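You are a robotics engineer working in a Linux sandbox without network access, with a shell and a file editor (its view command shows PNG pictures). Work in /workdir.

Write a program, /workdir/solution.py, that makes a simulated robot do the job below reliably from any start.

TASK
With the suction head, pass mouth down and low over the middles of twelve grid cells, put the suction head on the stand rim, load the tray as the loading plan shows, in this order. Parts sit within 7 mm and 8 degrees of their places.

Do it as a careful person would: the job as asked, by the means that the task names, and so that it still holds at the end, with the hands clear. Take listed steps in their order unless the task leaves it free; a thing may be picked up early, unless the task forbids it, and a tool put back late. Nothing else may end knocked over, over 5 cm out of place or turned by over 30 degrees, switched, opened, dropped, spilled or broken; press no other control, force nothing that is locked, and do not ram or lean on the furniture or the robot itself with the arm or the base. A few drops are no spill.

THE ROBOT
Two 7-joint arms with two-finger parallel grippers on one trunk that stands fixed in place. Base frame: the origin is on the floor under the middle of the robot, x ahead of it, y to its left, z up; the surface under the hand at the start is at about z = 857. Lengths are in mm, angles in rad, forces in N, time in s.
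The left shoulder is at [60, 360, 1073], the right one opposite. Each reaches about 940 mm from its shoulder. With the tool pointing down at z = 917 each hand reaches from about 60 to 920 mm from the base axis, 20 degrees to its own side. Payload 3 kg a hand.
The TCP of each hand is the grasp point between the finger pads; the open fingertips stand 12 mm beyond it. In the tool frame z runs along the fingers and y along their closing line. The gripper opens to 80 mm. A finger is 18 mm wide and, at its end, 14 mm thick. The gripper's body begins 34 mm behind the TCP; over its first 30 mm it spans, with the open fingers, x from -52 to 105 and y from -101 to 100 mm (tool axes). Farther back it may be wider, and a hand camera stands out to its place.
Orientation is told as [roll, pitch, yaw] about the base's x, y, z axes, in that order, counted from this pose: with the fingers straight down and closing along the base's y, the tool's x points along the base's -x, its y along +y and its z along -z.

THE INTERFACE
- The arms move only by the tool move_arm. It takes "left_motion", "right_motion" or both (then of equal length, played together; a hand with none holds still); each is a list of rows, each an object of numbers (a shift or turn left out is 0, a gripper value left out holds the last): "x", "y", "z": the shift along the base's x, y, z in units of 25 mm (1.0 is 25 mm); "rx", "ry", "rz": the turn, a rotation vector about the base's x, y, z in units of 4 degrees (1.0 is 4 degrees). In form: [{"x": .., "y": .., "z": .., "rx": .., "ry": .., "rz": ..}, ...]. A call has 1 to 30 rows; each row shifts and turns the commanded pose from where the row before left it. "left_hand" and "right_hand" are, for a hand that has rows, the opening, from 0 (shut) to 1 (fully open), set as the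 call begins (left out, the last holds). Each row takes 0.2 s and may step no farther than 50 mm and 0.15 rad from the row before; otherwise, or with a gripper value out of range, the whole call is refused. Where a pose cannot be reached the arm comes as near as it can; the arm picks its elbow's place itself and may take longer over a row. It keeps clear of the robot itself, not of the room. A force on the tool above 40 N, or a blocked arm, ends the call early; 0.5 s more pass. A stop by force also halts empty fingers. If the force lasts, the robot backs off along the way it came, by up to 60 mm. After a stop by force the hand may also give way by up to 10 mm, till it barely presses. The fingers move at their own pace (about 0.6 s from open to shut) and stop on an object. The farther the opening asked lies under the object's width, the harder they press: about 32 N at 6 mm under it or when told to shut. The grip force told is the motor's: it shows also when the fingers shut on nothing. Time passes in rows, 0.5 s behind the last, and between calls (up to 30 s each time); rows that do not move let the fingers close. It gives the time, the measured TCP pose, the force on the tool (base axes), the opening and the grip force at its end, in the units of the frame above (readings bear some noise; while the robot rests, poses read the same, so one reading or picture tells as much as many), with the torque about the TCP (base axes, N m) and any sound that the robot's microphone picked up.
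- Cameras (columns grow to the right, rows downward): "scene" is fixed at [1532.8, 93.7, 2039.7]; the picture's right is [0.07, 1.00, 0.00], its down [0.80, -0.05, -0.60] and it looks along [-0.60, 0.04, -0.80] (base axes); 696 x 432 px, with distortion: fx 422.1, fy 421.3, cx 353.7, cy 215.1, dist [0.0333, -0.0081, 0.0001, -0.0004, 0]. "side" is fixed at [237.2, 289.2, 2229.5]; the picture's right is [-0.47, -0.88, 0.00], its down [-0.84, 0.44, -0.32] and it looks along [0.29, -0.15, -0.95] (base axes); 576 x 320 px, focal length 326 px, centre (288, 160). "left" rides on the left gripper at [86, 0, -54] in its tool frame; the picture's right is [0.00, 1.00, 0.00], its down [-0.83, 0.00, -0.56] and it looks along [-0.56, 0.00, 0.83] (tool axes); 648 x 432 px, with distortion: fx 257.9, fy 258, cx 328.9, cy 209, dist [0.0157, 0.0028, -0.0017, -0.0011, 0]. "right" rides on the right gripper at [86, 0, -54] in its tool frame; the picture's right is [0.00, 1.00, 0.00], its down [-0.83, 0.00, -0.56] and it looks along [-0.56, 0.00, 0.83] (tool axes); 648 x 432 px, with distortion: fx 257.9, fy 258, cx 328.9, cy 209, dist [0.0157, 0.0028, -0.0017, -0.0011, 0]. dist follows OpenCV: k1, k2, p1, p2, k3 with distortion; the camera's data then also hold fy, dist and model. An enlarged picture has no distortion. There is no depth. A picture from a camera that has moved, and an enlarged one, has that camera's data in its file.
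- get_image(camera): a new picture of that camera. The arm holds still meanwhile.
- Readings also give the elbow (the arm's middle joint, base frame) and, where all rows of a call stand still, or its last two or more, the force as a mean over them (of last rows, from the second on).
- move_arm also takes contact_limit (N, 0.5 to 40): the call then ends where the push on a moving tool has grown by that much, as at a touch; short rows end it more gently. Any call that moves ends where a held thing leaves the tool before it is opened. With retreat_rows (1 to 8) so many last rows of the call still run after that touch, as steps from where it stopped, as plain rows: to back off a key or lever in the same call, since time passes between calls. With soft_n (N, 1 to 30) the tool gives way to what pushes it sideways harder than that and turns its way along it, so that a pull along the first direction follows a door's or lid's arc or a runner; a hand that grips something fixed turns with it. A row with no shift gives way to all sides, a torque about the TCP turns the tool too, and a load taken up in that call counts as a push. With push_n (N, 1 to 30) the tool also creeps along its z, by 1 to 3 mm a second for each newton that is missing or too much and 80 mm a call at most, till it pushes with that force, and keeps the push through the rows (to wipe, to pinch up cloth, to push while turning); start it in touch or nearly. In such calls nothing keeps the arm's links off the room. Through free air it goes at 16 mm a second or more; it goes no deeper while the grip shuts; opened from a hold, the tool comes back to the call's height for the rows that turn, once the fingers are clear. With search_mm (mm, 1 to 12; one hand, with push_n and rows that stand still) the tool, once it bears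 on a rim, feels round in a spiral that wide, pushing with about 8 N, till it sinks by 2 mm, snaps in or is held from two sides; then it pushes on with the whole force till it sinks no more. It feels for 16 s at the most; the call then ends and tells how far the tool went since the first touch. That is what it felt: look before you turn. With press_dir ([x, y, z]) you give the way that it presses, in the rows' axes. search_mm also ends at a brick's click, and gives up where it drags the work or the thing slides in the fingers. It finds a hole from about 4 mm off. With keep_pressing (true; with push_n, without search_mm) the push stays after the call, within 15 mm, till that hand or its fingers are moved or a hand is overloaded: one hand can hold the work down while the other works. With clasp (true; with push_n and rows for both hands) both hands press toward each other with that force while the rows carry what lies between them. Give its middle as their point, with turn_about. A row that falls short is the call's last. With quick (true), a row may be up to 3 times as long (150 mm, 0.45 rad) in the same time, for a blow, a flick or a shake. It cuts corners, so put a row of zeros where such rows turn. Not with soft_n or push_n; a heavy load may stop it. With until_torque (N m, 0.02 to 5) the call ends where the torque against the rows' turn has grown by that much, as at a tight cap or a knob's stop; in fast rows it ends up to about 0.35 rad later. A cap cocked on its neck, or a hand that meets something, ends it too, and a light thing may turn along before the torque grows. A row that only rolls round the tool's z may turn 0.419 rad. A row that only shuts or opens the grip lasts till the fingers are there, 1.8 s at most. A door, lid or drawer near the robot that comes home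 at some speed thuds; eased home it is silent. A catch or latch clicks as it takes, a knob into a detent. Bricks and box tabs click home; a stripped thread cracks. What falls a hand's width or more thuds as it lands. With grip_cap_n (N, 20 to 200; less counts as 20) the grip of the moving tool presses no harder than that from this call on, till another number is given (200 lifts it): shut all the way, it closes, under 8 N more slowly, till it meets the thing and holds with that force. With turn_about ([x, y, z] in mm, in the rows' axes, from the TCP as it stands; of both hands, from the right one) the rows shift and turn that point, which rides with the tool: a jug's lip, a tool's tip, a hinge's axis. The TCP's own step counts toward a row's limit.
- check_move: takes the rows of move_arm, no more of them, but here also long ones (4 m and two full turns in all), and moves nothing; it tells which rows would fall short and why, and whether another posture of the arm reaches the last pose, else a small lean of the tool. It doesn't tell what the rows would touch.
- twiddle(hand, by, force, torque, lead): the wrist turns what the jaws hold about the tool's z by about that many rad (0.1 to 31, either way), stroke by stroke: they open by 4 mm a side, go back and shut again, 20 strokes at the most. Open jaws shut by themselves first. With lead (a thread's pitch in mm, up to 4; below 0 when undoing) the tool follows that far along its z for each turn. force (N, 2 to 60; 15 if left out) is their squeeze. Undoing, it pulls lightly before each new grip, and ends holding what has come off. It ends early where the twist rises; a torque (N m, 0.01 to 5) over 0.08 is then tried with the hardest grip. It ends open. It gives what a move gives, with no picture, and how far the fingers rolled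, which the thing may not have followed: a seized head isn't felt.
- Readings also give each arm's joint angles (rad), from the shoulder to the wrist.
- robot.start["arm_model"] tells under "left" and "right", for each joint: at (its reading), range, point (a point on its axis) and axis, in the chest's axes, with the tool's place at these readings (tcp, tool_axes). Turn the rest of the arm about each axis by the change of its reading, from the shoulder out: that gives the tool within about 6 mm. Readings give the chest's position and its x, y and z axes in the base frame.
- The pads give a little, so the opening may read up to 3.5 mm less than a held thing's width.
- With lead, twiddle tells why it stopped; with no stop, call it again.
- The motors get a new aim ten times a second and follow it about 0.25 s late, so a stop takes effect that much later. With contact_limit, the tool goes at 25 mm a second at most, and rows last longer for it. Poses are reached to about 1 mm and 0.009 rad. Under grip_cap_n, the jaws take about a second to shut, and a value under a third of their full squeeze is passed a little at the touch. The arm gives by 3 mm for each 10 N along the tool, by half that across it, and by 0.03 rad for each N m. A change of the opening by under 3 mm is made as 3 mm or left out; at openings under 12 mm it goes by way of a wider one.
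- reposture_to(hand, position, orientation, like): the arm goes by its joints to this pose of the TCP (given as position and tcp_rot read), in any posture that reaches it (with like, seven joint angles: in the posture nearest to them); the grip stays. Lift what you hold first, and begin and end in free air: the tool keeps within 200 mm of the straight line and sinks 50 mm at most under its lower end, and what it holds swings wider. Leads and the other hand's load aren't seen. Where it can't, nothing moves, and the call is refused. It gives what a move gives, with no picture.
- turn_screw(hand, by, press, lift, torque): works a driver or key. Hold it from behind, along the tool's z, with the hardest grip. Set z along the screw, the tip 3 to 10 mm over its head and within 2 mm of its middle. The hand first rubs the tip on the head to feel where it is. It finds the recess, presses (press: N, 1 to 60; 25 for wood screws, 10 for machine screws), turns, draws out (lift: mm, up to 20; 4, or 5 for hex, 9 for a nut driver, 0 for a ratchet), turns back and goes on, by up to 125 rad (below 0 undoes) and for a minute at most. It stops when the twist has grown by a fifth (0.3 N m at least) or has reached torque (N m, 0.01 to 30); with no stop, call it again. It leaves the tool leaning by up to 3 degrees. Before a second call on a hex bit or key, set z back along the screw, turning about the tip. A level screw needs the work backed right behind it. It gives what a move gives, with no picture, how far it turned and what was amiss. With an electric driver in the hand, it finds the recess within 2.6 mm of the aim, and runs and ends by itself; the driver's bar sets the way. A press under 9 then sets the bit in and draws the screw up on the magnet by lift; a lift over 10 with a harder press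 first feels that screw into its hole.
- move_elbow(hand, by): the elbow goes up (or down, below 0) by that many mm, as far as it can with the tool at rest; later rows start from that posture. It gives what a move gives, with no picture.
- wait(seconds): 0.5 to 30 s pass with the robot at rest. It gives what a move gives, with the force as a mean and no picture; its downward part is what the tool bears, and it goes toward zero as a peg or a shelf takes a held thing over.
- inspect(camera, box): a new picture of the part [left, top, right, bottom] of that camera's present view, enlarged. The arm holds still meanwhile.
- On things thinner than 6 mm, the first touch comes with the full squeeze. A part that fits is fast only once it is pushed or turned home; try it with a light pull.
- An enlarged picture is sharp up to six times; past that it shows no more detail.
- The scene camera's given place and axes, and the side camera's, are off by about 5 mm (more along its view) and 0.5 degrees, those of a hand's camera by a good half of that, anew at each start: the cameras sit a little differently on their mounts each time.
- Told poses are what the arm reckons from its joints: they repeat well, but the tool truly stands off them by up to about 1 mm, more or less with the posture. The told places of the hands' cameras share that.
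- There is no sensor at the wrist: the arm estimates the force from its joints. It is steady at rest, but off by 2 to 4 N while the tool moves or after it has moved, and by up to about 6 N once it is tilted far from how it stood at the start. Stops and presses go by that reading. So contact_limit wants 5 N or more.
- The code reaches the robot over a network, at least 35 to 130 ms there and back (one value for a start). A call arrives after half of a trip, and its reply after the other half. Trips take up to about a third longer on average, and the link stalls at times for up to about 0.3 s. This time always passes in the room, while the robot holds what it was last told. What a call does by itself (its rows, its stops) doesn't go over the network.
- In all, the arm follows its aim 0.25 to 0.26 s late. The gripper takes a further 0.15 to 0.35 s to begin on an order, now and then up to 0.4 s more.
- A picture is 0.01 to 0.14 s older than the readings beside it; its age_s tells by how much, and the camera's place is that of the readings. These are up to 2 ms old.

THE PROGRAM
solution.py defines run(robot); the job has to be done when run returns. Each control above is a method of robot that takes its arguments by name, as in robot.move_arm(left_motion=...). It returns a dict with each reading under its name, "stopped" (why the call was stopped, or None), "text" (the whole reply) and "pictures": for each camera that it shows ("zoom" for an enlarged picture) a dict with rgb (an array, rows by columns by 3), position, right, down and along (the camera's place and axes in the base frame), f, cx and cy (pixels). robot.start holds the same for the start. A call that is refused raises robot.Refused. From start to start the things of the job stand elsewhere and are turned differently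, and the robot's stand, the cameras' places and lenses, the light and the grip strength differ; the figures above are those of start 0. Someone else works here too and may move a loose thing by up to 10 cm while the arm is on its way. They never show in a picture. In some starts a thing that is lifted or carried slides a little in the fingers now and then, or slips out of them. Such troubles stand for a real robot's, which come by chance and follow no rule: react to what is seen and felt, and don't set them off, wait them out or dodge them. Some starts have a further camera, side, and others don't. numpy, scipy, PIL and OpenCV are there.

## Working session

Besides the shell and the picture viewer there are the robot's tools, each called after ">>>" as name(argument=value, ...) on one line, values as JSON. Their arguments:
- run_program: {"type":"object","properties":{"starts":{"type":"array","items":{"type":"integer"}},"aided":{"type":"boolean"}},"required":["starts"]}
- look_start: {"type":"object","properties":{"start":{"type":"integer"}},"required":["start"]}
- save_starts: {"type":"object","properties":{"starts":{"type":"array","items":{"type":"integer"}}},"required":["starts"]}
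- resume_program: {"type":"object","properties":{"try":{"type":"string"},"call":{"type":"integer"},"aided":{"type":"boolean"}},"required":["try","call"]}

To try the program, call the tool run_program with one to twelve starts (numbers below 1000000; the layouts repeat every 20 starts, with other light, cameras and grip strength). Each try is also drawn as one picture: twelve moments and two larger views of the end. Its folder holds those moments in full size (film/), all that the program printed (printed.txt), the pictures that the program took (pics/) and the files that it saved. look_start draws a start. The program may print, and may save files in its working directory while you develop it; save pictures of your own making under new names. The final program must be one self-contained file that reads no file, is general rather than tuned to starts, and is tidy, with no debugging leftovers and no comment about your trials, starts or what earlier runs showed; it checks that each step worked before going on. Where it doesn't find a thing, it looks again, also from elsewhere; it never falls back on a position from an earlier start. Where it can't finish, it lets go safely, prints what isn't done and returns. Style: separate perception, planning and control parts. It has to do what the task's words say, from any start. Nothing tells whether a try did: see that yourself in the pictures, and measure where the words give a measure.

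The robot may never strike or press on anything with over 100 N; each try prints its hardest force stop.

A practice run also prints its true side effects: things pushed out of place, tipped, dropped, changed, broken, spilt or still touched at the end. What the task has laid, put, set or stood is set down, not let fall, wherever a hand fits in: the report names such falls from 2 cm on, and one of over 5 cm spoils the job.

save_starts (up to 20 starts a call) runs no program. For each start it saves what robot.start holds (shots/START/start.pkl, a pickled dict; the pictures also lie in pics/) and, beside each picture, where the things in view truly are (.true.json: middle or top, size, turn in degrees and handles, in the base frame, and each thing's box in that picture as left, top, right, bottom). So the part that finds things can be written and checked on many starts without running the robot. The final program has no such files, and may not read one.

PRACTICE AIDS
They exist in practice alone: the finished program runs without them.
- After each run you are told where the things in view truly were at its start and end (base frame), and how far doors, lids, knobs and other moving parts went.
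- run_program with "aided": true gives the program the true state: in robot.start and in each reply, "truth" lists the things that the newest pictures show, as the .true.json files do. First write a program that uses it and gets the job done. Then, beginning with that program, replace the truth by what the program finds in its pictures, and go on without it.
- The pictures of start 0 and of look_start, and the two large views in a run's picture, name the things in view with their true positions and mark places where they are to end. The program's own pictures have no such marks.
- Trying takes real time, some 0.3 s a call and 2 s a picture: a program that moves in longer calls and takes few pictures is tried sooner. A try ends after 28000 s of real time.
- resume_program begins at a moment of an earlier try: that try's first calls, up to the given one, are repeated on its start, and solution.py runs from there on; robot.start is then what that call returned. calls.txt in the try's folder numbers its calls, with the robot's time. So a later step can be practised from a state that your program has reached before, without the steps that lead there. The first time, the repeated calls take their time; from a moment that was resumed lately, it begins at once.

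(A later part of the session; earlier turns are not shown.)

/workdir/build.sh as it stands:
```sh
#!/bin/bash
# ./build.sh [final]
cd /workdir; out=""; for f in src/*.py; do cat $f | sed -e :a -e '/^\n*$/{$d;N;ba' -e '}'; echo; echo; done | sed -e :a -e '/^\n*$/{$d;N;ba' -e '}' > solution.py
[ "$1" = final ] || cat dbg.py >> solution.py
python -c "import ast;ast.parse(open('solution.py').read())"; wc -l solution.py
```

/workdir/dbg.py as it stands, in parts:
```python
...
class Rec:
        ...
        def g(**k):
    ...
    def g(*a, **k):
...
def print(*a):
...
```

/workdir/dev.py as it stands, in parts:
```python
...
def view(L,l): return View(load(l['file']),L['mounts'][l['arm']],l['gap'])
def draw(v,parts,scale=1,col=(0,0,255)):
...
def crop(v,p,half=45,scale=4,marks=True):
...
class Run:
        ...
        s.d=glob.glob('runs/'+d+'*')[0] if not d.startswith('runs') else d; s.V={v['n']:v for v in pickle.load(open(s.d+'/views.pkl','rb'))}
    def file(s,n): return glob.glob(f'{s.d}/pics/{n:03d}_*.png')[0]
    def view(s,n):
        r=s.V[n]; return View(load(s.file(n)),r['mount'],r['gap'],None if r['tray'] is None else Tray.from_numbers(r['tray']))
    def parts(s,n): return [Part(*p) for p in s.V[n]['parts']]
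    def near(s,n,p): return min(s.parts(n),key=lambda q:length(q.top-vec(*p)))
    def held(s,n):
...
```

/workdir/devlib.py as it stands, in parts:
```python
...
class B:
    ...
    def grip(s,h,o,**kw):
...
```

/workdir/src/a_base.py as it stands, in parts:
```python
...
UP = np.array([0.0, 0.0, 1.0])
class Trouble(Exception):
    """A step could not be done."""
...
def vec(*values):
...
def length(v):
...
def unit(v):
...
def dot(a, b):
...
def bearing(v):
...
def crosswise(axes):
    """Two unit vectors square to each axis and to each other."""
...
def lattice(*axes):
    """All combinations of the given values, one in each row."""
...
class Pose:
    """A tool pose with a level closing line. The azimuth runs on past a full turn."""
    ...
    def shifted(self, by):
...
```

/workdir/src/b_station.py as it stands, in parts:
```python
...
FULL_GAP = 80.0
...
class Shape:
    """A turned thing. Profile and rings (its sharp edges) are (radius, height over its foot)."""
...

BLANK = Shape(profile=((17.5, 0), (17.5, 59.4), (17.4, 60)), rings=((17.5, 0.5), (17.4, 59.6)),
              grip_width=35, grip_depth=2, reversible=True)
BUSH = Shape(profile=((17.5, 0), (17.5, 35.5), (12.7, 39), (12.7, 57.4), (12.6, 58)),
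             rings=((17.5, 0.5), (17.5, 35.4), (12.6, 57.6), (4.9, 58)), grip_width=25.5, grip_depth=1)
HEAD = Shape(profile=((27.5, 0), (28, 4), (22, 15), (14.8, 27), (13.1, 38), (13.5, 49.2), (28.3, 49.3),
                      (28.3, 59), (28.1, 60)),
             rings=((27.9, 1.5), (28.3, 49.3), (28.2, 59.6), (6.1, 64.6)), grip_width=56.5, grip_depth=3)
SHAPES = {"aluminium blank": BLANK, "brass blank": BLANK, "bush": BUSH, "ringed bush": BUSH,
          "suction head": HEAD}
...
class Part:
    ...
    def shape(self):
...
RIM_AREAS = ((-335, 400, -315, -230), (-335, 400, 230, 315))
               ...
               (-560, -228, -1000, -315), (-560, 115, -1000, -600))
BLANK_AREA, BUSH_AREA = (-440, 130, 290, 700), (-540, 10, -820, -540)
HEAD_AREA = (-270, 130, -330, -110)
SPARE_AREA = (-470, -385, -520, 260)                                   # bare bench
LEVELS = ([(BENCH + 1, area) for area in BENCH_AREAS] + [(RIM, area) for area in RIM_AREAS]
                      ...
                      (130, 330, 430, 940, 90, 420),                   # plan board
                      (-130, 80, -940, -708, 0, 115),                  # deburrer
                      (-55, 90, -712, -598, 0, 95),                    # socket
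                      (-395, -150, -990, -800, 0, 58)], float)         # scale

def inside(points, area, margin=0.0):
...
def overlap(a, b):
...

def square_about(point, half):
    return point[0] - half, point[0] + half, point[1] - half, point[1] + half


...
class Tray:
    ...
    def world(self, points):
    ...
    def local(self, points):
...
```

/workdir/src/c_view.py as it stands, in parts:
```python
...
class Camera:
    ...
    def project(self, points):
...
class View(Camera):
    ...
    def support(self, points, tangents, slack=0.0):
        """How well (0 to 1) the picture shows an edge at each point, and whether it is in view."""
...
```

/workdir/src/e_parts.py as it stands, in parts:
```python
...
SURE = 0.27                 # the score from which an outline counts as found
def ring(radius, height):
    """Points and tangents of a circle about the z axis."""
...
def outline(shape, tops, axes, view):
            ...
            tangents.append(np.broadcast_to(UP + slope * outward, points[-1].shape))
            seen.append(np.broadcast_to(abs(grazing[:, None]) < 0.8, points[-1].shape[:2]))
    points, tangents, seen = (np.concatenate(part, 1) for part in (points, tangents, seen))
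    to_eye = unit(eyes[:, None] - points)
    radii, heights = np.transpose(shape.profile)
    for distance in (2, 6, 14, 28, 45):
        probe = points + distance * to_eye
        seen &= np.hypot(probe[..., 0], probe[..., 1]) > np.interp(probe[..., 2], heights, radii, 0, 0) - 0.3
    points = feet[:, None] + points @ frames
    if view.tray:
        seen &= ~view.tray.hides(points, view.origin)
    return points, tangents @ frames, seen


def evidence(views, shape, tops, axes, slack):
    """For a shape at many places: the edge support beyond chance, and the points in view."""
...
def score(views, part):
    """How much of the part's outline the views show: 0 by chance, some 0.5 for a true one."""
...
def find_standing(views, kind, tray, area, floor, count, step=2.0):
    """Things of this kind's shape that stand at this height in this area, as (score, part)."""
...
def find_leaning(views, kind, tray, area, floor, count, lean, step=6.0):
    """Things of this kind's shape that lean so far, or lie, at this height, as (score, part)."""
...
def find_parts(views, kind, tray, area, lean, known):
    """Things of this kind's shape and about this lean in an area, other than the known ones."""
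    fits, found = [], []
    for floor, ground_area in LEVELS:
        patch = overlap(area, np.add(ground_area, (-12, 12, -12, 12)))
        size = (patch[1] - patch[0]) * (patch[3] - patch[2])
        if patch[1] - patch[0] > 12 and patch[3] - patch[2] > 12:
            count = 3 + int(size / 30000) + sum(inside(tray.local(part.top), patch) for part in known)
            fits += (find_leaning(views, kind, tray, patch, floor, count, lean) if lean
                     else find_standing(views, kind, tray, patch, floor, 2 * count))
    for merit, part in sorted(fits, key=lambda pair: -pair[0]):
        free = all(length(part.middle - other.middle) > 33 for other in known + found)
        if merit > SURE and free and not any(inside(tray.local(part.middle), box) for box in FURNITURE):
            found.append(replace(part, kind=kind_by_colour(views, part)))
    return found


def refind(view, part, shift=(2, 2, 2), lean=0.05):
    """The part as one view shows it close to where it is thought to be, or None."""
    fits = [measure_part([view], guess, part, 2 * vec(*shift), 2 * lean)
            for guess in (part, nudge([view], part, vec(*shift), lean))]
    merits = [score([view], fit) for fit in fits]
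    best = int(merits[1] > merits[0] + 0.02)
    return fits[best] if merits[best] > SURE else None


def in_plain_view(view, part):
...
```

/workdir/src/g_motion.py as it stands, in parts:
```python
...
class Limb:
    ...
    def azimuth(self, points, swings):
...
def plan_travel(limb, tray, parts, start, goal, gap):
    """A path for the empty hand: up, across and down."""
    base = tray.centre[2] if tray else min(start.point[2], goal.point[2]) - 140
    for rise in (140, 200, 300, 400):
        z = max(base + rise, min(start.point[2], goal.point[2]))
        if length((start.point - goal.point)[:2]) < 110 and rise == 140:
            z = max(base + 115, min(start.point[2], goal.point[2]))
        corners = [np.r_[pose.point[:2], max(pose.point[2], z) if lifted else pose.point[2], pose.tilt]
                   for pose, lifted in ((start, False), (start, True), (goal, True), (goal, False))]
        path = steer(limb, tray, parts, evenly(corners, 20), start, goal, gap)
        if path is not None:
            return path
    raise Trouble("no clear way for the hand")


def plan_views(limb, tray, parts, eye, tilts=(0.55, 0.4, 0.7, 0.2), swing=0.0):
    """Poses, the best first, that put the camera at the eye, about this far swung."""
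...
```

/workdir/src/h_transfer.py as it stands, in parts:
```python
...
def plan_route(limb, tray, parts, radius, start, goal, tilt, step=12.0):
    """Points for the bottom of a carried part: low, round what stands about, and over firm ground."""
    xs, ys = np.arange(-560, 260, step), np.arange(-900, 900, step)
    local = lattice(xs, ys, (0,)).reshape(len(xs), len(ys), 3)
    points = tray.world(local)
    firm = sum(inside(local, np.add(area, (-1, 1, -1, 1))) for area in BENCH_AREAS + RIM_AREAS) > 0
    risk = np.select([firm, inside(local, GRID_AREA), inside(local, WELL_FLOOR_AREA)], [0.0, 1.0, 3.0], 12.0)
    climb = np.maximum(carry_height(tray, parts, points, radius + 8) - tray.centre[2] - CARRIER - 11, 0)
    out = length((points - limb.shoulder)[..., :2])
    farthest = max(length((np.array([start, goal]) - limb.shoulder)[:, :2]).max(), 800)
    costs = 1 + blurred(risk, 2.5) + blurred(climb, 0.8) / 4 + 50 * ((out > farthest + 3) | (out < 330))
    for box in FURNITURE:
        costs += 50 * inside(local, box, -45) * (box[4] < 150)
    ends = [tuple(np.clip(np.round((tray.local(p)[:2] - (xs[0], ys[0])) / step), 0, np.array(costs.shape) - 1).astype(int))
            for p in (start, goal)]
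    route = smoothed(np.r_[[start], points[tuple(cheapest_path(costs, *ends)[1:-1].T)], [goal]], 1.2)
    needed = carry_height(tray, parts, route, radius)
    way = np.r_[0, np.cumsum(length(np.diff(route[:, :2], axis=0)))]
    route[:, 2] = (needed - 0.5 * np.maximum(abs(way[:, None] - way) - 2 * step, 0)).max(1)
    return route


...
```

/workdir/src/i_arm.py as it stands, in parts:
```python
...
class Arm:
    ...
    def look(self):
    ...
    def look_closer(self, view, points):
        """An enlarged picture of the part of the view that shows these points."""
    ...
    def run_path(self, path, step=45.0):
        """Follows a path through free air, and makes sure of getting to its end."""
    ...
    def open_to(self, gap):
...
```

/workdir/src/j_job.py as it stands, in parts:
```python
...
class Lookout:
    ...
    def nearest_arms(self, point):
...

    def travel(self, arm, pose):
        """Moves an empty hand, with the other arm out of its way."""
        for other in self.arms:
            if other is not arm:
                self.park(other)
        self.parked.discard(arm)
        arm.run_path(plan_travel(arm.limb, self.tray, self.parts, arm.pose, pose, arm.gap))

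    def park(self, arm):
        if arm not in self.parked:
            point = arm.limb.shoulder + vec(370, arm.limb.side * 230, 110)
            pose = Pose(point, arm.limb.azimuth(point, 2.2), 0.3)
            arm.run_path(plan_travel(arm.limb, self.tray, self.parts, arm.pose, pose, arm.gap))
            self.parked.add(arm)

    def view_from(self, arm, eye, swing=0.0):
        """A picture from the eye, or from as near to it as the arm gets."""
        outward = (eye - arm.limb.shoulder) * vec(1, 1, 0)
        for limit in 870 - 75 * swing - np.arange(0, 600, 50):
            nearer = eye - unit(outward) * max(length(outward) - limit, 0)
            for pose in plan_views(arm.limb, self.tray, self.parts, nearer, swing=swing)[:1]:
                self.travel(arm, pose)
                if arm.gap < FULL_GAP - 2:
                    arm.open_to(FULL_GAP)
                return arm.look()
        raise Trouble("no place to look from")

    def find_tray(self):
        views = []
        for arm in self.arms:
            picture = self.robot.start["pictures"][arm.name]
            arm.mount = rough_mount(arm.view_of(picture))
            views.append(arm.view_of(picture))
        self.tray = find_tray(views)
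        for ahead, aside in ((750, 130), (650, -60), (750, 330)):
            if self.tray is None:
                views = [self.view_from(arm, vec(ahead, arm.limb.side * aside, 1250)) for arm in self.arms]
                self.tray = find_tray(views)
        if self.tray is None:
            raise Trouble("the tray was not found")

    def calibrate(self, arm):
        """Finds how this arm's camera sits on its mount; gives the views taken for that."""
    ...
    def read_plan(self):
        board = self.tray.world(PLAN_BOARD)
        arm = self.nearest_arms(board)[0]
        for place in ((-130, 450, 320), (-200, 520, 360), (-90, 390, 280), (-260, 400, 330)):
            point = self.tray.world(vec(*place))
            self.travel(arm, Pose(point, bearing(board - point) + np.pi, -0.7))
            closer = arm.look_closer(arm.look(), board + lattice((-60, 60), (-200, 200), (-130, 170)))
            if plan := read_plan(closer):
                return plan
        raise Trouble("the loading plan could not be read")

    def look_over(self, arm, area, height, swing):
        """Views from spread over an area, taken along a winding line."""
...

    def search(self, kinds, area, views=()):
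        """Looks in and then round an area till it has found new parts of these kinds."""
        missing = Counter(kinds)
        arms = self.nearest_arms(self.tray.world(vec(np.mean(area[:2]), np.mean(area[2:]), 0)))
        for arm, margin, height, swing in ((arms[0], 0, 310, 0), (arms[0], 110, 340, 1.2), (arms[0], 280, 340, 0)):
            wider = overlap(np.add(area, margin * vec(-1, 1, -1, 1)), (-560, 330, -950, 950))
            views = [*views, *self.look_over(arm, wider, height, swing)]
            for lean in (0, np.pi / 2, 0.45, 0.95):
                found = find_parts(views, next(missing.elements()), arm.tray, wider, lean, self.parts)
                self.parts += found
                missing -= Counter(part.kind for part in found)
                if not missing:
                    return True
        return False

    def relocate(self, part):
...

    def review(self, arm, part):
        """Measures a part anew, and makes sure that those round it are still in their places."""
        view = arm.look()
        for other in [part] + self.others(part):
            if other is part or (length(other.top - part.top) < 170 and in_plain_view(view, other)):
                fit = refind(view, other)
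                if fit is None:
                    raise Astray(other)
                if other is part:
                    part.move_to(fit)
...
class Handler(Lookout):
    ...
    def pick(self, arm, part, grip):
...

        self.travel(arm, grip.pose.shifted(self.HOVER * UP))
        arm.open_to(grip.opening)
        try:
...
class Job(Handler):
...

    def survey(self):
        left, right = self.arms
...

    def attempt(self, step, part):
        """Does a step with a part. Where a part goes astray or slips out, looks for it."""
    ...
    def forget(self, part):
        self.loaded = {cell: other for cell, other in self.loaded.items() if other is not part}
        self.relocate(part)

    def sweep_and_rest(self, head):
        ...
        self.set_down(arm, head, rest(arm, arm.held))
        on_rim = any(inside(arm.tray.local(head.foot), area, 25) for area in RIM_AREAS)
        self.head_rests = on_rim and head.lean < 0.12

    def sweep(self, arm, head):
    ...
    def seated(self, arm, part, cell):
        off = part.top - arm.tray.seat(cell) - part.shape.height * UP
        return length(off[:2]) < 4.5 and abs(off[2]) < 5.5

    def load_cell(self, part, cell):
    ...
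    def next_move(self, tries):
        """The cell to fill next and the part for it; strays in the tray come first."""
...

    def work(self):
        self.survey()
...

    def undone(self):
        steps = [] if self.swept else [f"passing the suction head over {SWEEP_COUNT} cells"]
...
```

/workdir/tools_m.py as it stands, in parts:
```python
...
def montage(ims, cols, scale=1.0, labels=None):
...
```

View /workdir/v/a.png

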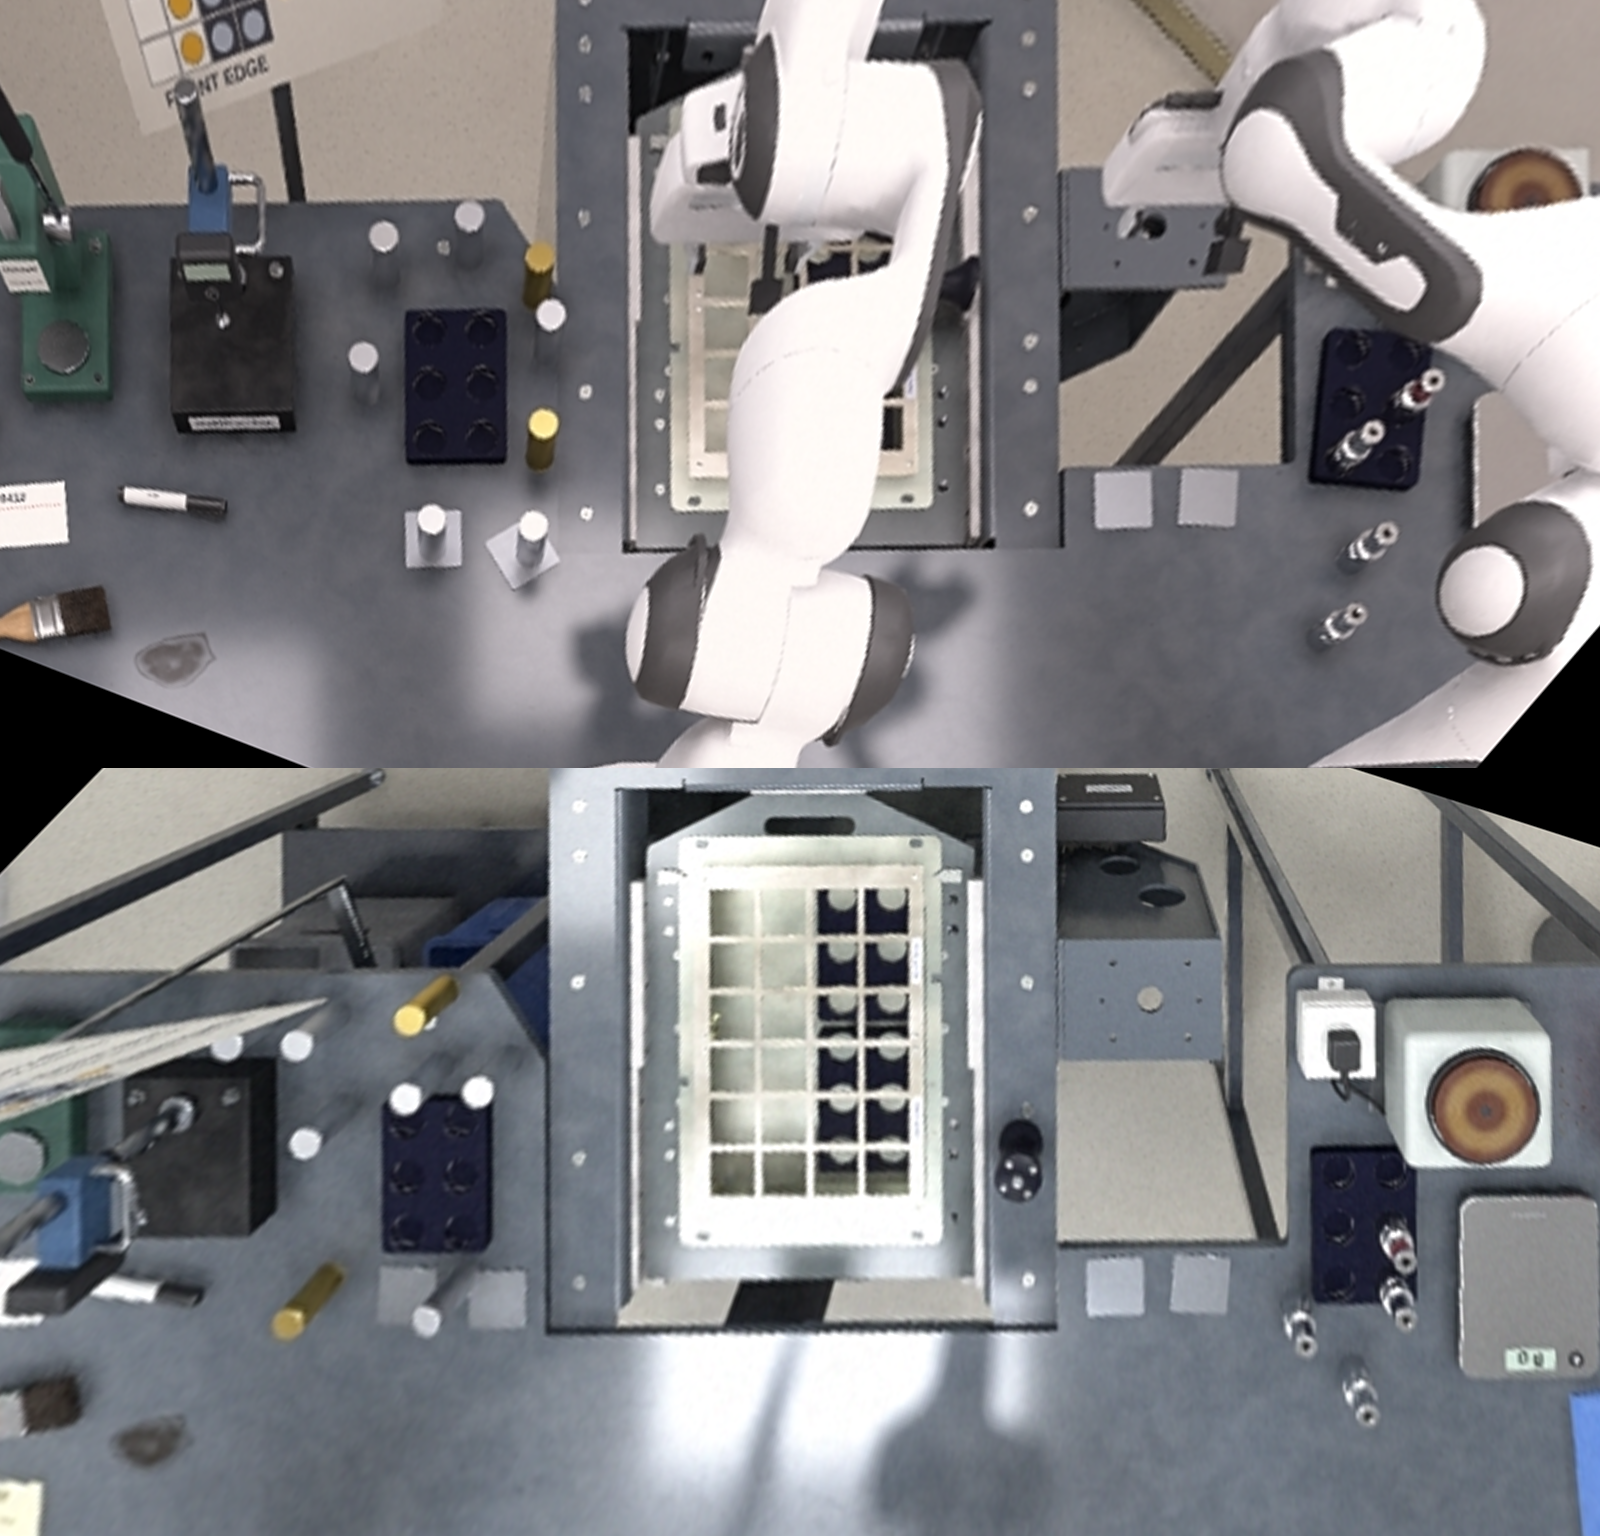

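View /workdir/v/b.png

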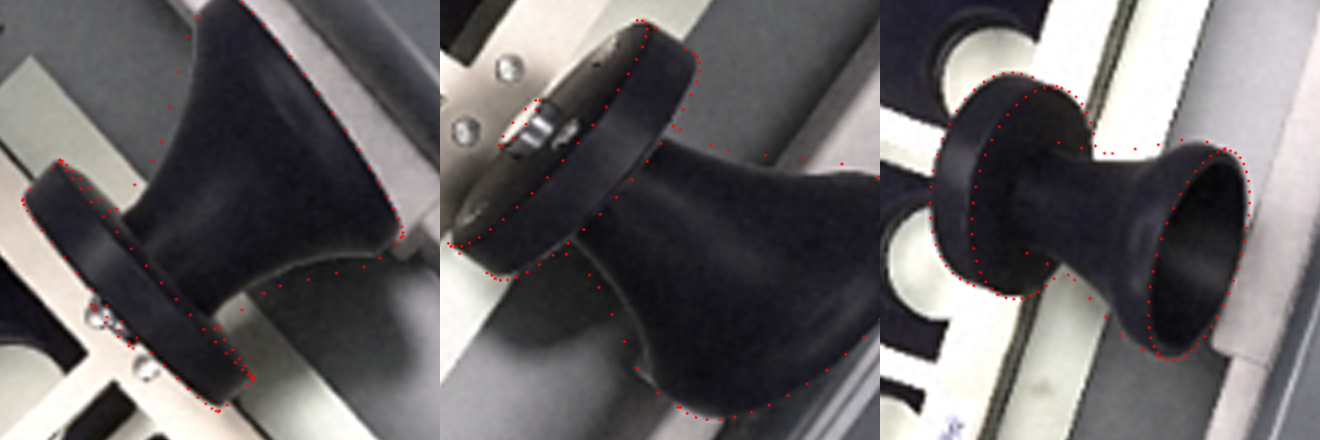

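```bash
cd /workdir; ls runs/014_start1/pics | grep png | tr '\n' ' ' | cut -c1-900; echo; head -12 runs/014_start1/calls.txt | cut -c1-120; python - <<'E'
exec(open('dev.py').read())
R=Run('014'); print(list(R.V)[:60], len(R.V))
E
```

```text
000_left.png 000_right.png 000_scene.png 000_side.png 005_left.png 007_left.png 010_left.png 015_left.png 016_zoom.png 020_left.png 022_left.png 025_left.png 027_left.png 030_left.png 032_left.png 036_right.png 039_right.png 041_right.png 044_right.png 046_right.png 049_right.png 051_right.png 053_right.png 056_right.png 059_right.png 061_right.png 063_right.png 066_right.png 070_right.png 072_right.png 076_right.png 079_right.png 081_right.png 084_right.png 086_right.png 088_right.png 090_right.png 093_right.png 095_right.png 097_right.png 099_right.png 102_right.png 104_right.png 106_right.png 108_right.png 111_right.png 113_right.png 115_right.png 122_right.png 125_right.png 128_right.png 131_right.png 133_right.png 137_right.png 141_right.png 146_right.png 148_right.png 151_right.png 155_right.png 159_right.png 163_right.png 170_left.png 172_left.png 175_left.png 178_left.png 181_lef

1 7.3 s move_arm
2 12.4 s move_arm
3 12.5 s get_image
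4 15.3 s move_arm
5 15.4 s get_image
6 19.0 s move_arm
7 19.1 s get_image
8 24.5 s move_arm
9 29.7 s move_arm
10 29.9 s get_image
11 30.1 s inspect
12 33.7 s move_arm
[0, 3, 5, 7, 10, 11, 14, 16, 18, 20, 22, 24, 27, 29, 31, 33, 35, 37, 39, 41, 43, 45, 47, 49, 51, 54, 56, 59, 62, 64, 66, 68, 70, 72, 74, 76, 78, 80, 82, 84, 86, 88, 90, 92, 94, 100, 103, 105, 108, 110, 113, 117, 121, 123, 126, 129, 132, 136, 142, 144] 89
```

```bash
cd /workdir; python - <<'E'
s=open('dev.py').read()
s=s.replace("    def file(s,n): return glob.glob(f'{s.d}/pics/{n:03d}_*.png')[0]\n","""    def file(s,n):
        fs=sorted([f for f in glob.glob(s.d+'/pics/*.png') if '/000' not in f],key=lambda f:int(f.split('/')[-1].split('_')[0]))
        return fs[[k for k in s.V if k].index(n)]
""")
open('dev.py','w').write(s)
E
python - <<'E'
exec(open('dev.py').read())
R=Run('014'); ims=[]
for n,p in ((159,(819,401,929)),(161,(819,401,929)),(156,(771,-96,855)),(103,(486,-622,927)),(117,(833,-96,855)),(178,(911,518,932))):
    v=R.view(n); g=R.near(n,p); f=refind(v,g) or g; print(n,g.top,f.top,np.degrees(f.lean),score([v],f),score([v],g))
    ims.append(crop(v,f,55,4))
ims.append(draw(R.view(41),R.parts(45))); ims.append(draw(R.view(43),R.parts(45)))
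cv2.imwrite('v/a.png',montage(ims[:6],3,1)); cv2.imwrite('v/b.png',montage(ims[6:],2,1))
E
```

```text
159 [819.9 401.9 929.3] [819.4 400.8 924.3] 11.275130296996847 0.630476348150833 0.3951321857448642
161 [819.4 400.8 924.3] [819.7 401.9 929.2] 0.22683345590810916 0.5650001385783675 0.17974429259348915
156 [771.4 -95.  854.6] [771.1 -95.3 851.5] 5.422193364115952 0.617946604574903 0.5395814489076178
103 [ 485.6 -622.1  926.2] [ 485.9 -622.1  927.4] 5.7357438054661865 0.4694401394171332 0.44279889456816995
117 [834.8 -97.1 852.9] [835.7 -97.1 855.5] 1.4765670999605358 0.3764096801521197 0.3697589923893369
178 [911.6 518.4 932. ] [911.6 518.4 932. ] 18.819303199714618 0.0985989012202973 0.0985989012202973
```

View /workdir/v/a.png

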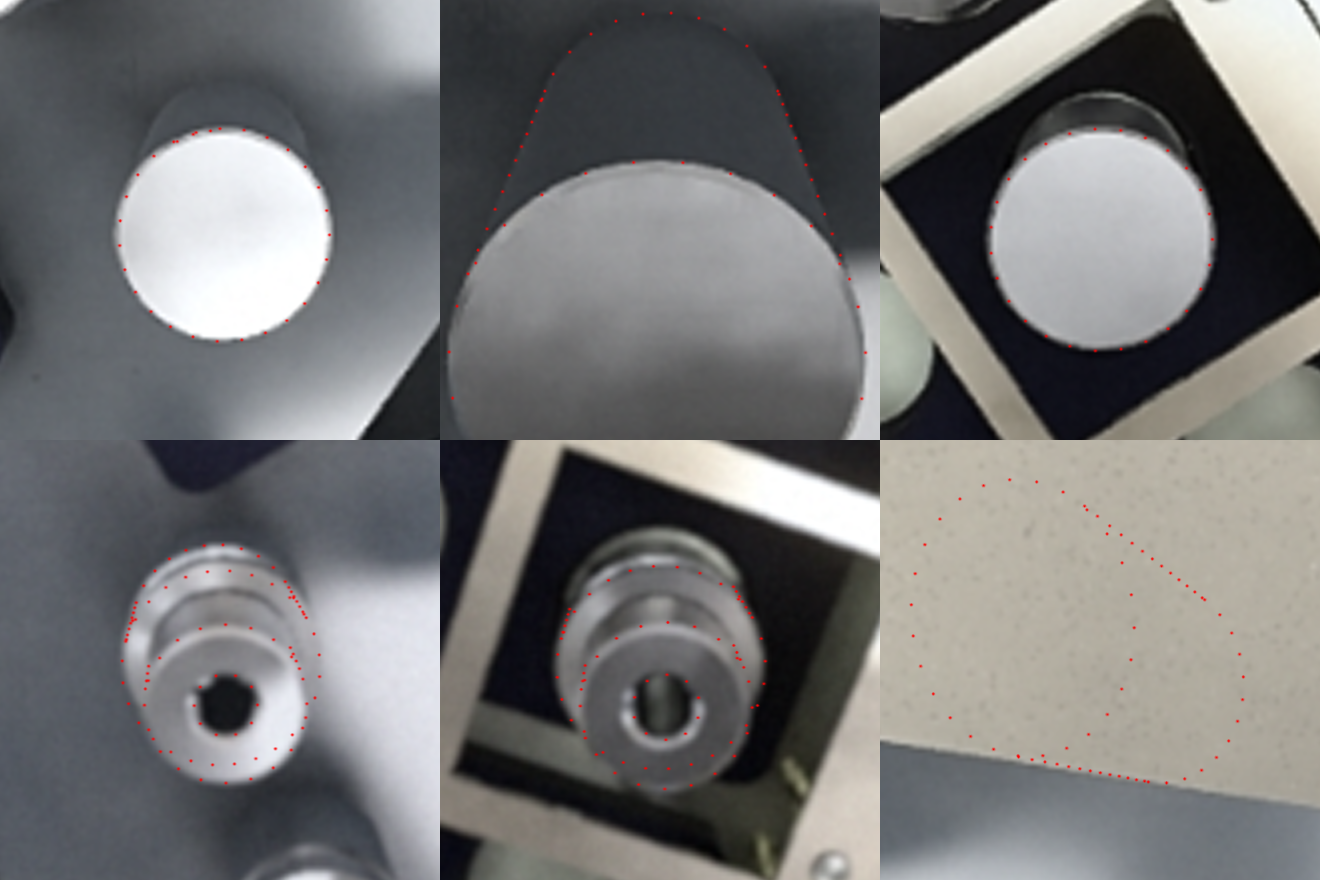

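View /workdir/v/b.png

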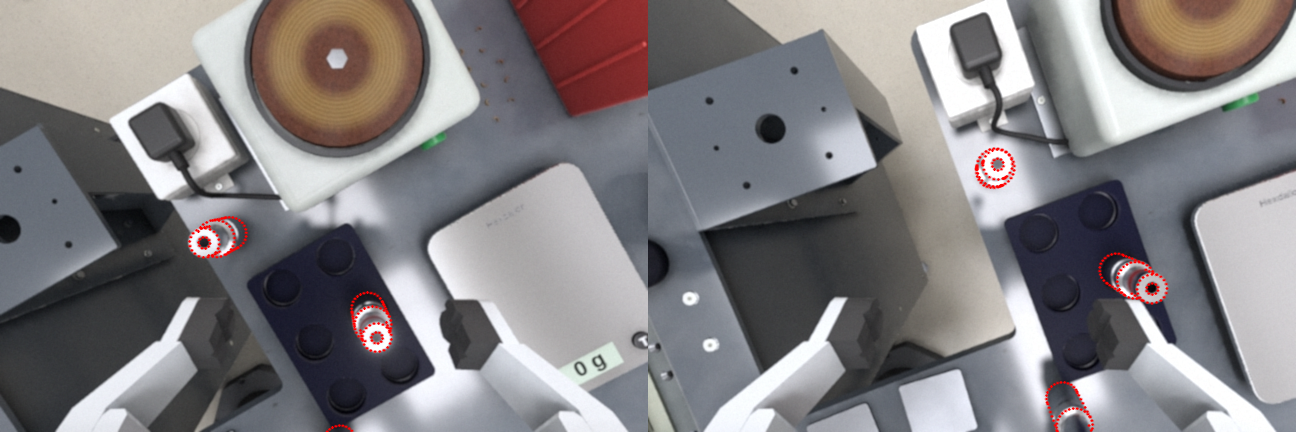

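```bash
cd /workdir; python - <<'E'
s=open('src/e_parts.py').read()
s=s.replace('''    points = feet[:, None] + points @ frames
''','''    for radius, height in shape.rings:                       # no edge counts twice
        distance = (height - points[..., 2]) / (to_eye[..., 2] + 1e-9)
        probe = points + distance[..., None] * to_eye
        seen &= (distance < 1.5) | (abs(np.hypot(probe[..., 0], probe[..., 1]) - radius) > 1.1)
    points = feet[:, None] + points @ frames
''')
open('src/e_parts.py','w').write(s)
E
python - <<'E'
exec(open('dev.py').read())
from scipy.optimize import least_squares
R=Run('014'); a,b=R.view(41),R.view(43); tray=a.tray
for nm,p,q in (('box1',(110,118),(270,28)),('box3',(240,158),(385,92)),('box4',(162,199),(299,122)),('plug',(160,130),(327,42)),('plugfront',(178,155),(338,70)),('cable',(193,191),(348,129)),('cable end',(282,198),(420,142)),('deb',(292,200),(457,148)),('btn',(432,141),(592,100))):
    r=least_squares(lambda X:np.r_[a.project(X)-p,b.project(X)-q],vec(780,-680,920)); print(nm,tray.local(r.x),abs(r.fun).max().round(1))
# groove
for n in (108,110,126,129,105,123):
    v=R.view(n); p=R.held(n) if R.V[n]['held'] else R.near(n,v.tool_point); p=refind(v,p); o=[]
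    for h in np.arange(0,40,1.):
        sh=replace(BUSH,rings=((17.5,h),)); P,T=ring(17.5,h); P=p.foot+P@np.array([*crosswise(p.axis),p.axis]); T=np.cross(p.axis,unit(P-p.foot-h*p.axis))
        f=dot(unit(P-p.foot-h*p.axis),unit((v.origin-p.foot)*[1,1,0]))>.6
        o.append(v.support(P[f],T[f])[0].mean())
    print(n,''.join(str(int(x*9.9)) for x in o))
cv2.imwrite('v/a.png',montage([crop(R.view(n),R.held(n),55,5,False) for n in (110,129)],2,1))
E
```

```text
box1 [  81.6 -612.9   66.3] 0.7
box3 [  -3.8 -693.1   58.5] 0.2
box4 [  -0.  -607.9   56.3] 1.0
plug [  42.9 -652.9   83.3] 0.6
plugfront [  19.  -654.    81.6] 1.1
cable [ -20.2 -645.9   75.8] 7.9
cable end [ -57.6 -708.2   59.5] 1.5
deb [ -70.6 -720.1   94.6] 6.9
btn [ -80. -849.   78.] 1.0
108 4432111111000111222221368841368742687422
110 6542111111111111111111358841157621476310
126 6642101122222233322113699742379851489631
129 5654211100001111111112468742468843466310
105 1221110000000001223321146751157642698412
123 3322111111100011222212478741258853489620
```

View /workdir/v/a.png

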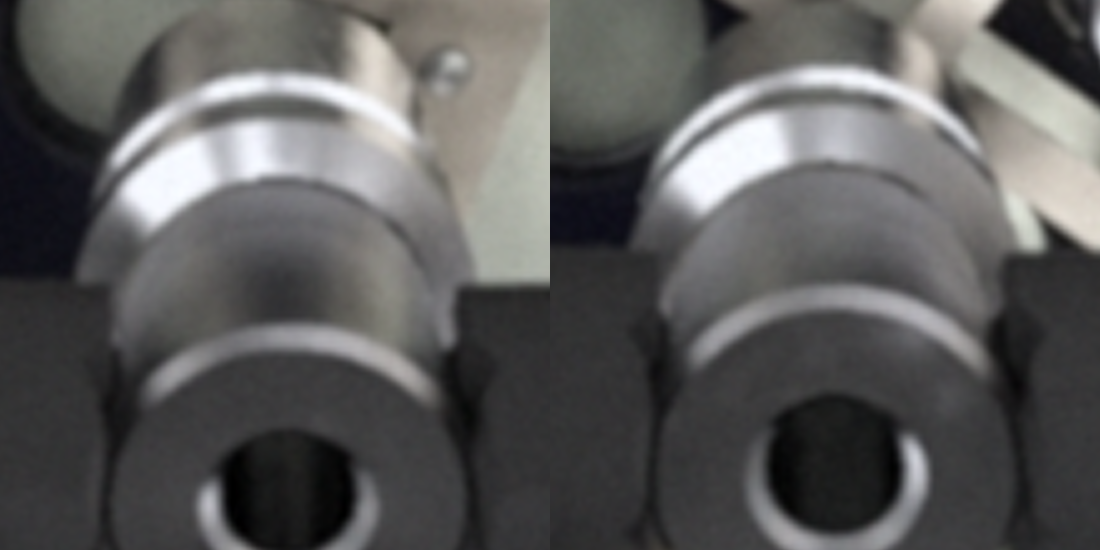

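```bash
cd /workdir; python - <<'E'
s=open('src/b_station.py').read()
a=s.index('BLANK = Shape'); b=s.index('HEAD = Shape')
s=s[:a]+'''BLANK = Shape(profile=((17.5, 0), (17.5, 59), (16.9, 60)), rings=((17.5, 0.6), (17.2, 59.6)),
              grip_width=35, grip_depth=2, reversible=True)
BUSH = Shape(profile=((17.5, 0), (17.5, 35.8), (13, 39.5), (13, 57), (12.4, 58)),
             rings=((17.5, 0.6), (17.5, 24.3), (17.5, 35.8), (12.8, 57.3), (4.8, 58)), grip_width=26, grip_depth=1)
'''+s[b:]
s=s.replace('''                      (-130, 80, -940, -708, 0, 115),                  # deburrer
                      (-55, 90, -712, -598, 0, 95),                    # socket
''','''                      (-88, 85, -940, -712, 0, 108),                   # deburrer
                      (-28, 90, -712, -600, 0, 66),                    # socket and cable
                      (10, 75, -680, -625, 0, 88),                     # plug
''')
s=s.replace('''BLANK_AREA, BUSH_AREA = (-440, 130, 290, 700), (-540, 10, -820, -540)
HEAD_AREA = (-270, 130, -330, -110)
''','''HOME_AREAS = {BLANK: (-440, 130, 290, 700), BUSH: (-540, 10, -820, -540), HEAD: (-270, 130, -330, -110)}
STATION_AREA = (-560, 260, -900, 900)
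''')
open('src/b_station.py','w').write(s)

s=open('src/e_parts.py').read()
s=s.replace('''            fits += (find_leaning(views, kind, tray, patch, floor, count, lean) if lean
                     else find_standing(views, kind, tray, patch, floor, 2 * count))
''','''            near = (find_leaning(views, kind, tray, patch, floor, count, lean) if lean
                    else find_standing(views, kind, tray, patch, floor, 2 * count))
            fits += [(merit, part) for merit, part in near if abs(part.lean - lean) < 0.3]
''')
s=s.replace('''    merits = [score([view], fit) for fit in fits]
    best = int(merits[1] > merits[0] + 0.02)
    return fits[best] if merits[best] > SURE else None
''','''    totals, _ = evidence([view], part.shape, np.array([f.top for f in fits]), np.array([f.axis for f in fits]), 0.5)
    best = fits[int(totals[1] > 1.15 * totals[0])]
    return best if score([view], best) > SURE else None
''')
open('src/e_parts.py','w').write(s)

s=open('src/g_motion.py').read()
s=s.replace('''    """A path for the empty hand: up, across and down."""''','''    """A path for the empty hand: up, across and down; or None."""''')
s=s.replace('''            return path
    raise Trouble("no clear way for the hand")
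''','''            return path
    return None
''')
open('src/g_motion.py','w').write(s)
s=open('src/h_transfer.py').read()
s=s.replace("inside(local, box, -45)","inside(local, box, -radius - 8)").replace("np.arange(-560, 260, step), np.arange(-900, 900, step)","np.arange(*STATION_AREA[:2], step), np.arange(*STATION_AREA[2:], step)")
open('src/h_transfer.py','w').write(s)

s=open('src/j_job.py').read()
a=s.index('    def travel('); b=s.index('    def find_tray(')
s=s[:a]+'''    def travel(self, arm, pose):
        """Moves an empty hand, with the other arm out of its way; tells whether there was a way."""
        path = plan_travel(arm.limb, self.tray, self.parts, arm.pose, pose, arm.gap)
        if path is not None:
            for other in self.arms:
                if other is not arm:
                    self.park(other)
            self.parked.discard(arm)
            arm.run_path(path)
        return path is not None

    def park(self, arm):
        point = arm.limb.shoulder + vec(370, arm.limb.side * 230, 110)
        pose = Pose(point, arm.limb.azimuth(point, 2.2), 0.3)
        if arm not in self.parked:
            path = plan_travel(arm.limb, self.tray, self.parts, arm.pose, pose, arm.gap)
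            if path is None:
                raise Trouble(f"no clear way for the {arm.name} hand")
            arm.run_path(path)
            self.parked.add(arm)

    def view_from(self, arm, eye, swing=0.0):
        """A picture from the eye, or from as near to it as the arm gets."""
        outward = (eye - arm.limb.shoulder) * vec(1, 1, 0)
        for reach in np.arange(np.clip(length(outward), 380, 870 - 75 * swing), 300, -50):
            nearer = eye + unit(outward) * (reach - length(outward))
            for pose in plan_views(arm.limb, self.tray, self.parts, nearer, swing=swing)[:1]:
                if self.travel(arm, pose):
                    if arm.gap < FULL_GAP - 2:
                        arm.open_to(FULL_GAP)
                    return arm.look()
        return arm.look()

'''+s[b:]
s=s.replace('''            self.travel(arm, Pose(point, bearing(board - point) + np.pi, -0.7))
            closer = arm.look_closer(arm.look(), board + lattice((-60, 60), (-200, 200), (-130, 170)))
            if plan := read_plan(closer):
                return plan
''','''            if self.travel(arm, Pose(point, bearing(board - point) + np.pi, -0.7)):
                closer = arm.look_closer(arm.look(), board + lattice((-60, 60), (-200, 200), (-130, 170)))
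                if plan := read_plan(closer):
                    return plan
''')
a=s.index('    def search('); b=s.index('    def review(')
s=s[:a]+'''    def search(self, kinds, areas):
        """Looks over one area after the other till it has found new parts of these kinds."""
        missing, views = Counter(kinds), {arm: [] for arm in self.arms}
        for k, area in enumerate(areas):
            area = overlap(area, STATION_AREA)
            arm = self.nearest_arms(self.tray.world(vec(np.mean(area[:2]), np.mean(area[2:]), 0)))[0]
            views[arm] += self.look_over(arm, area, 310 + 30 * (k % 2), 1.2 * (k % 2))
            for lean in (0, np.pi / 2, 0.45, 0.95):
                found = find_parts(views[arm], kinds[0], arm.tray, area, lean, self.parts)
                self.parts += found
                missing -= Counter(part.kind for part in found)
                if not missing:
                    return

'''+s[b:]
s=s.replace('''        self.travel(arm, grip.pose.shifted(self.HOVER * UP))
''','''        if not self.travel(arm, grip.pose.shifted(self.HOVER * UP)):
            raise Trouble(f"no clear way to the {part.kind}")
''')
a=s.index('    def survey('); b=s.index('    def attempt(')
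s=s[:a]+'''    def missing(self, shape):
        """The kinds of the parts of this shape that are needed and not found."""
        lacking = Counter([*self.plan.values(), "suction head"]) - Counter(part.kind for part in self.parts)
        return [kind for kind in lacking.elements() if SHAPES[kind] is shape]

    def survey(self):
        self.find_tray()
        for arm, shapes in zip(self.arms, ([BLANK], [BUSH, HEAD])):
            self.calibrate(arm)
            self.plan = self.plan or self.read_plan()
            for shape in shapes:
                if kinds := self.missing(shape):
                    self.search(kinds, [widened(HOME_AREAS[shape], margin) for margin in (0, 110, 280)])

'''+s[b:]
s=s.replace('''        self.loaded = {cell: other for cell, other in self.loaded.items() if other is not part}
        self.relocate(part)
''','''        """Gives up a part's place and looks for it round there, far and wide if it is needed."""
        self.parts.remove(part)
        self.loaded = {cell: other for cell, other in self.loaded.items() if other is not part}
        self.head_rests &= part.shape is not HEAD
        x, y, _ = self.tray.local(part.middle)
        areas = [widened((x, x, y, y), margin) for margin in (125, 235, 400)] + [HOME_AREAS[part.shape]]
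        self.search([part.kind], areas if part.kind in self.missing(part.shape) else areas[:1])
''')
a=s.index('    def work('); b=s.index('    def undone(')
s=s[:a]+'''    def audit(self):
        """Looks once more at all that has been put down, and takes back what is not in its place."""
        doubts = [part for part in self.parts if part.shape is HEAD] + list(self.loaded.values())
        arm = self.nearest_arms(self.tray.world(vec(0, -65, 0)))[0]
        cells = {part: cell for cell, part in self.loaded.items()}
        for part in list(doubts):
            for shift in (vec(0, 30, 200), vec(-50, -20, 150)):
                if part in doubts:
                    view = self.view_from(arm, part.top + shift)
                    for other in [other for other in doubts if in_plain_view(view, other)]:
                        fit = refind(view, other)
                        if fit and (self.seated(arm, fit, cells[other]) if other in cells else self.on_rim(arm, fit)):
                            doubts.remove(other)
        for part in doubts:
            self.forget(part)

    def work(self):
        self.survey()
        tries = Counter()
        for _ in range(3):
            for _ in range(8):
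                heads = [part for part in self.parts if part.shape is HEAD]
                if heads and not self.head_rests:
                    self.attempt(self.sweep_and_rest, heads[0])
            while move := self.next_move(tries):
                cell, part = move
                tries.update(move)
                self.attempt(lambda part: self.load_cell(part, cell), part)
            self.audit()
            if not self.undone():
                return

'''+s[b:]
s=s.replace('''        on_rim = any(inside(arm.tray.local(head.foot), area, 25) for area in RIM_AREAS)
        self.head_rests = on_rim and head.lean < 0.12
''','''        self.head_rests = self.on_rim(arm, head)

    def on_rim(self, arm, head):
        return head.lean < 0.14 and any(inside(arm.tray.local(head.foot), area, 25) for area in RIM_AREAS)
''')
s=s.replace("abs(off[2]) < 5.5","abs(off[2]) < 6")
open('src/j_job.py','w').write(s)
s=open('src/b_station.py').read()
s=s.replace('''def square_about(point, half):
    return point[0] - half, point[0] + half, point[1] - half, point[1] + half
''','''def widened(area, margin):
    return np.add(area[:4], (-margin, margin, -margin, margin))
''')
open('src/b_station.py','w').write(s)
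s=open('src/e_parts.py').read()
s=s.replace("np.add(ground_area, (-12, 12, -12, 12))","widened(ground_area, 12)")
open('src/e_parts.py','w').write(s)
s=open('src/h_transfer.py').read()
s=s.replace("inside(local, np.add(area, (-1, 1, -1, 1)))","inside(local, area, -1)")
open('src/h_transfer.py','w').write(s)
E
cat > t19.py <<'E'
exec(open('dev.py').read())
R=Run(sys.argv[1])
def err(n,p):
    T=R.V[n]['truth']; T=[t for t in (T['things'] if isinstance(T,dict) else T) if 'centre' in t]; t=min(T,key=lambda t:length(t['centre']-p.middle)); return p.middle-t['centre']
for n,p in ((103,(486,-622,927)),(105,(486,-622,927)),(108,None),(110,None),(113,None),(117,(833,-96,855)),(126,None),(129,None),(132,None),(136,(833,-31,855)),(142,(742,362,930)),(144,(742,362,930)),(147,None),(149,None),(152,None),(156,(771,-96,855)),(159,(819,401,929)),(161,(819,401,929)),(168,None),(175,(771,-31,855))):
    v=R.view(n); g=R.near(n,p) if p else R.held(n); f=refind(v,g); print(n,g.kind[:4],'held' if not p else '    ',f and (err(n,f),round(float(np.degrees(f.lean))),round(float(score([v],f)),2)))
V=[R.view(n) for n in (14,16,18,20,22,24)]; t=time.time(); SURE=.15
print([(p.kind[:2],p.top.round().tolist(),round(float(score(V,p)),2)) for p in find_parts(V,'brass blank',V[0].tray,HOME_AREAS[BLANK],0,[])],time.time()-t)
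E
python t19.py 014
```

```text
103 bush      (array([ 2. , -1. , -0.3]), 0, 0.5)
105 bush      (array([ 1.6, -0.8, -1.6]), 0, 0.45)
108 bush held (array([ 1.6, -1.2,  0.2]), 1, 0.49)
110 bush held (array([ 2.3, -1.1, -0.3]), 1, 0.5)
113 bush held (array([ 1.6, -0.8, -0.4]), 1, 0.52)
117 bush      (array([ 2. , -0.8,  1.7]), 1, 0.4)
126 bush held (array([ 0.7, -0.7, -0.8]), 1, 0.52)
129 bush held (array([ 2. , -0.5, -1.6]), 1, 0.42)
132 bush held (array([ 1.9, -0.4,  0.9]), 1, 0.47)
136 bush      (array([ 1.5, -0.1,  1.8]), 1, 0.42)
142 alum      (array([ 0.6,  0.8, -0.4]), 0, 0.43)
144 alum      (array([ 0.5,  0.8, -0.3]), 1, 0.54)
147 alum held (array([ 0.7,  1.4, -0.2]), 0, 0.52)
149 alum held (array([ 0.7,  0.6, -0.7]), 0, 0.49)
152 alum held (array([ 0.6,  0.4, -0.1]), 1, 0.51)
156 alum      (array([ 1.5, -0.2,  0.1]), 2, 0.49)
159 alum      (array([ 0.7,  0.6, -1.2]), 0, 0.4)
161 alum      (array([ 0.8,  1. , -0.1]), 1, 0.59)
168 alum held (array([ 0.2,  0.7, -0.8]), 0, 0.58)
175 alum      (array([-0.5, -0.3, -0.7]), 3, 0.5)
[('br', [516.0, 583.0, 929.0], 0.64), ('al', [529.0, 492.0, 932.0], 0.6), ('br', [689.0, 557.0, 929.0], 0.61), ('al', [858.0, 473.0, 929.0], 0.6), ('al', [743.0, 363.0, 929.0], 0.58), ('al', [800.0, 466.0, 929.0], 0.56), ('al', [820.0, 402.0, 929.0], 0.56), ('al', [755.0, 576.0, 929.0], 0.52), ('al', [912.0, 677.0, 930.0], 0.22), ('al', [911.0, 552.0, 931.0], 0.16), ('al', [608.0, 408.0, 936.0], 0.15)] 14.94935917854309
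```

```bash
cd /workdir; ./build.sh
```

```text
1787 solution.py
```

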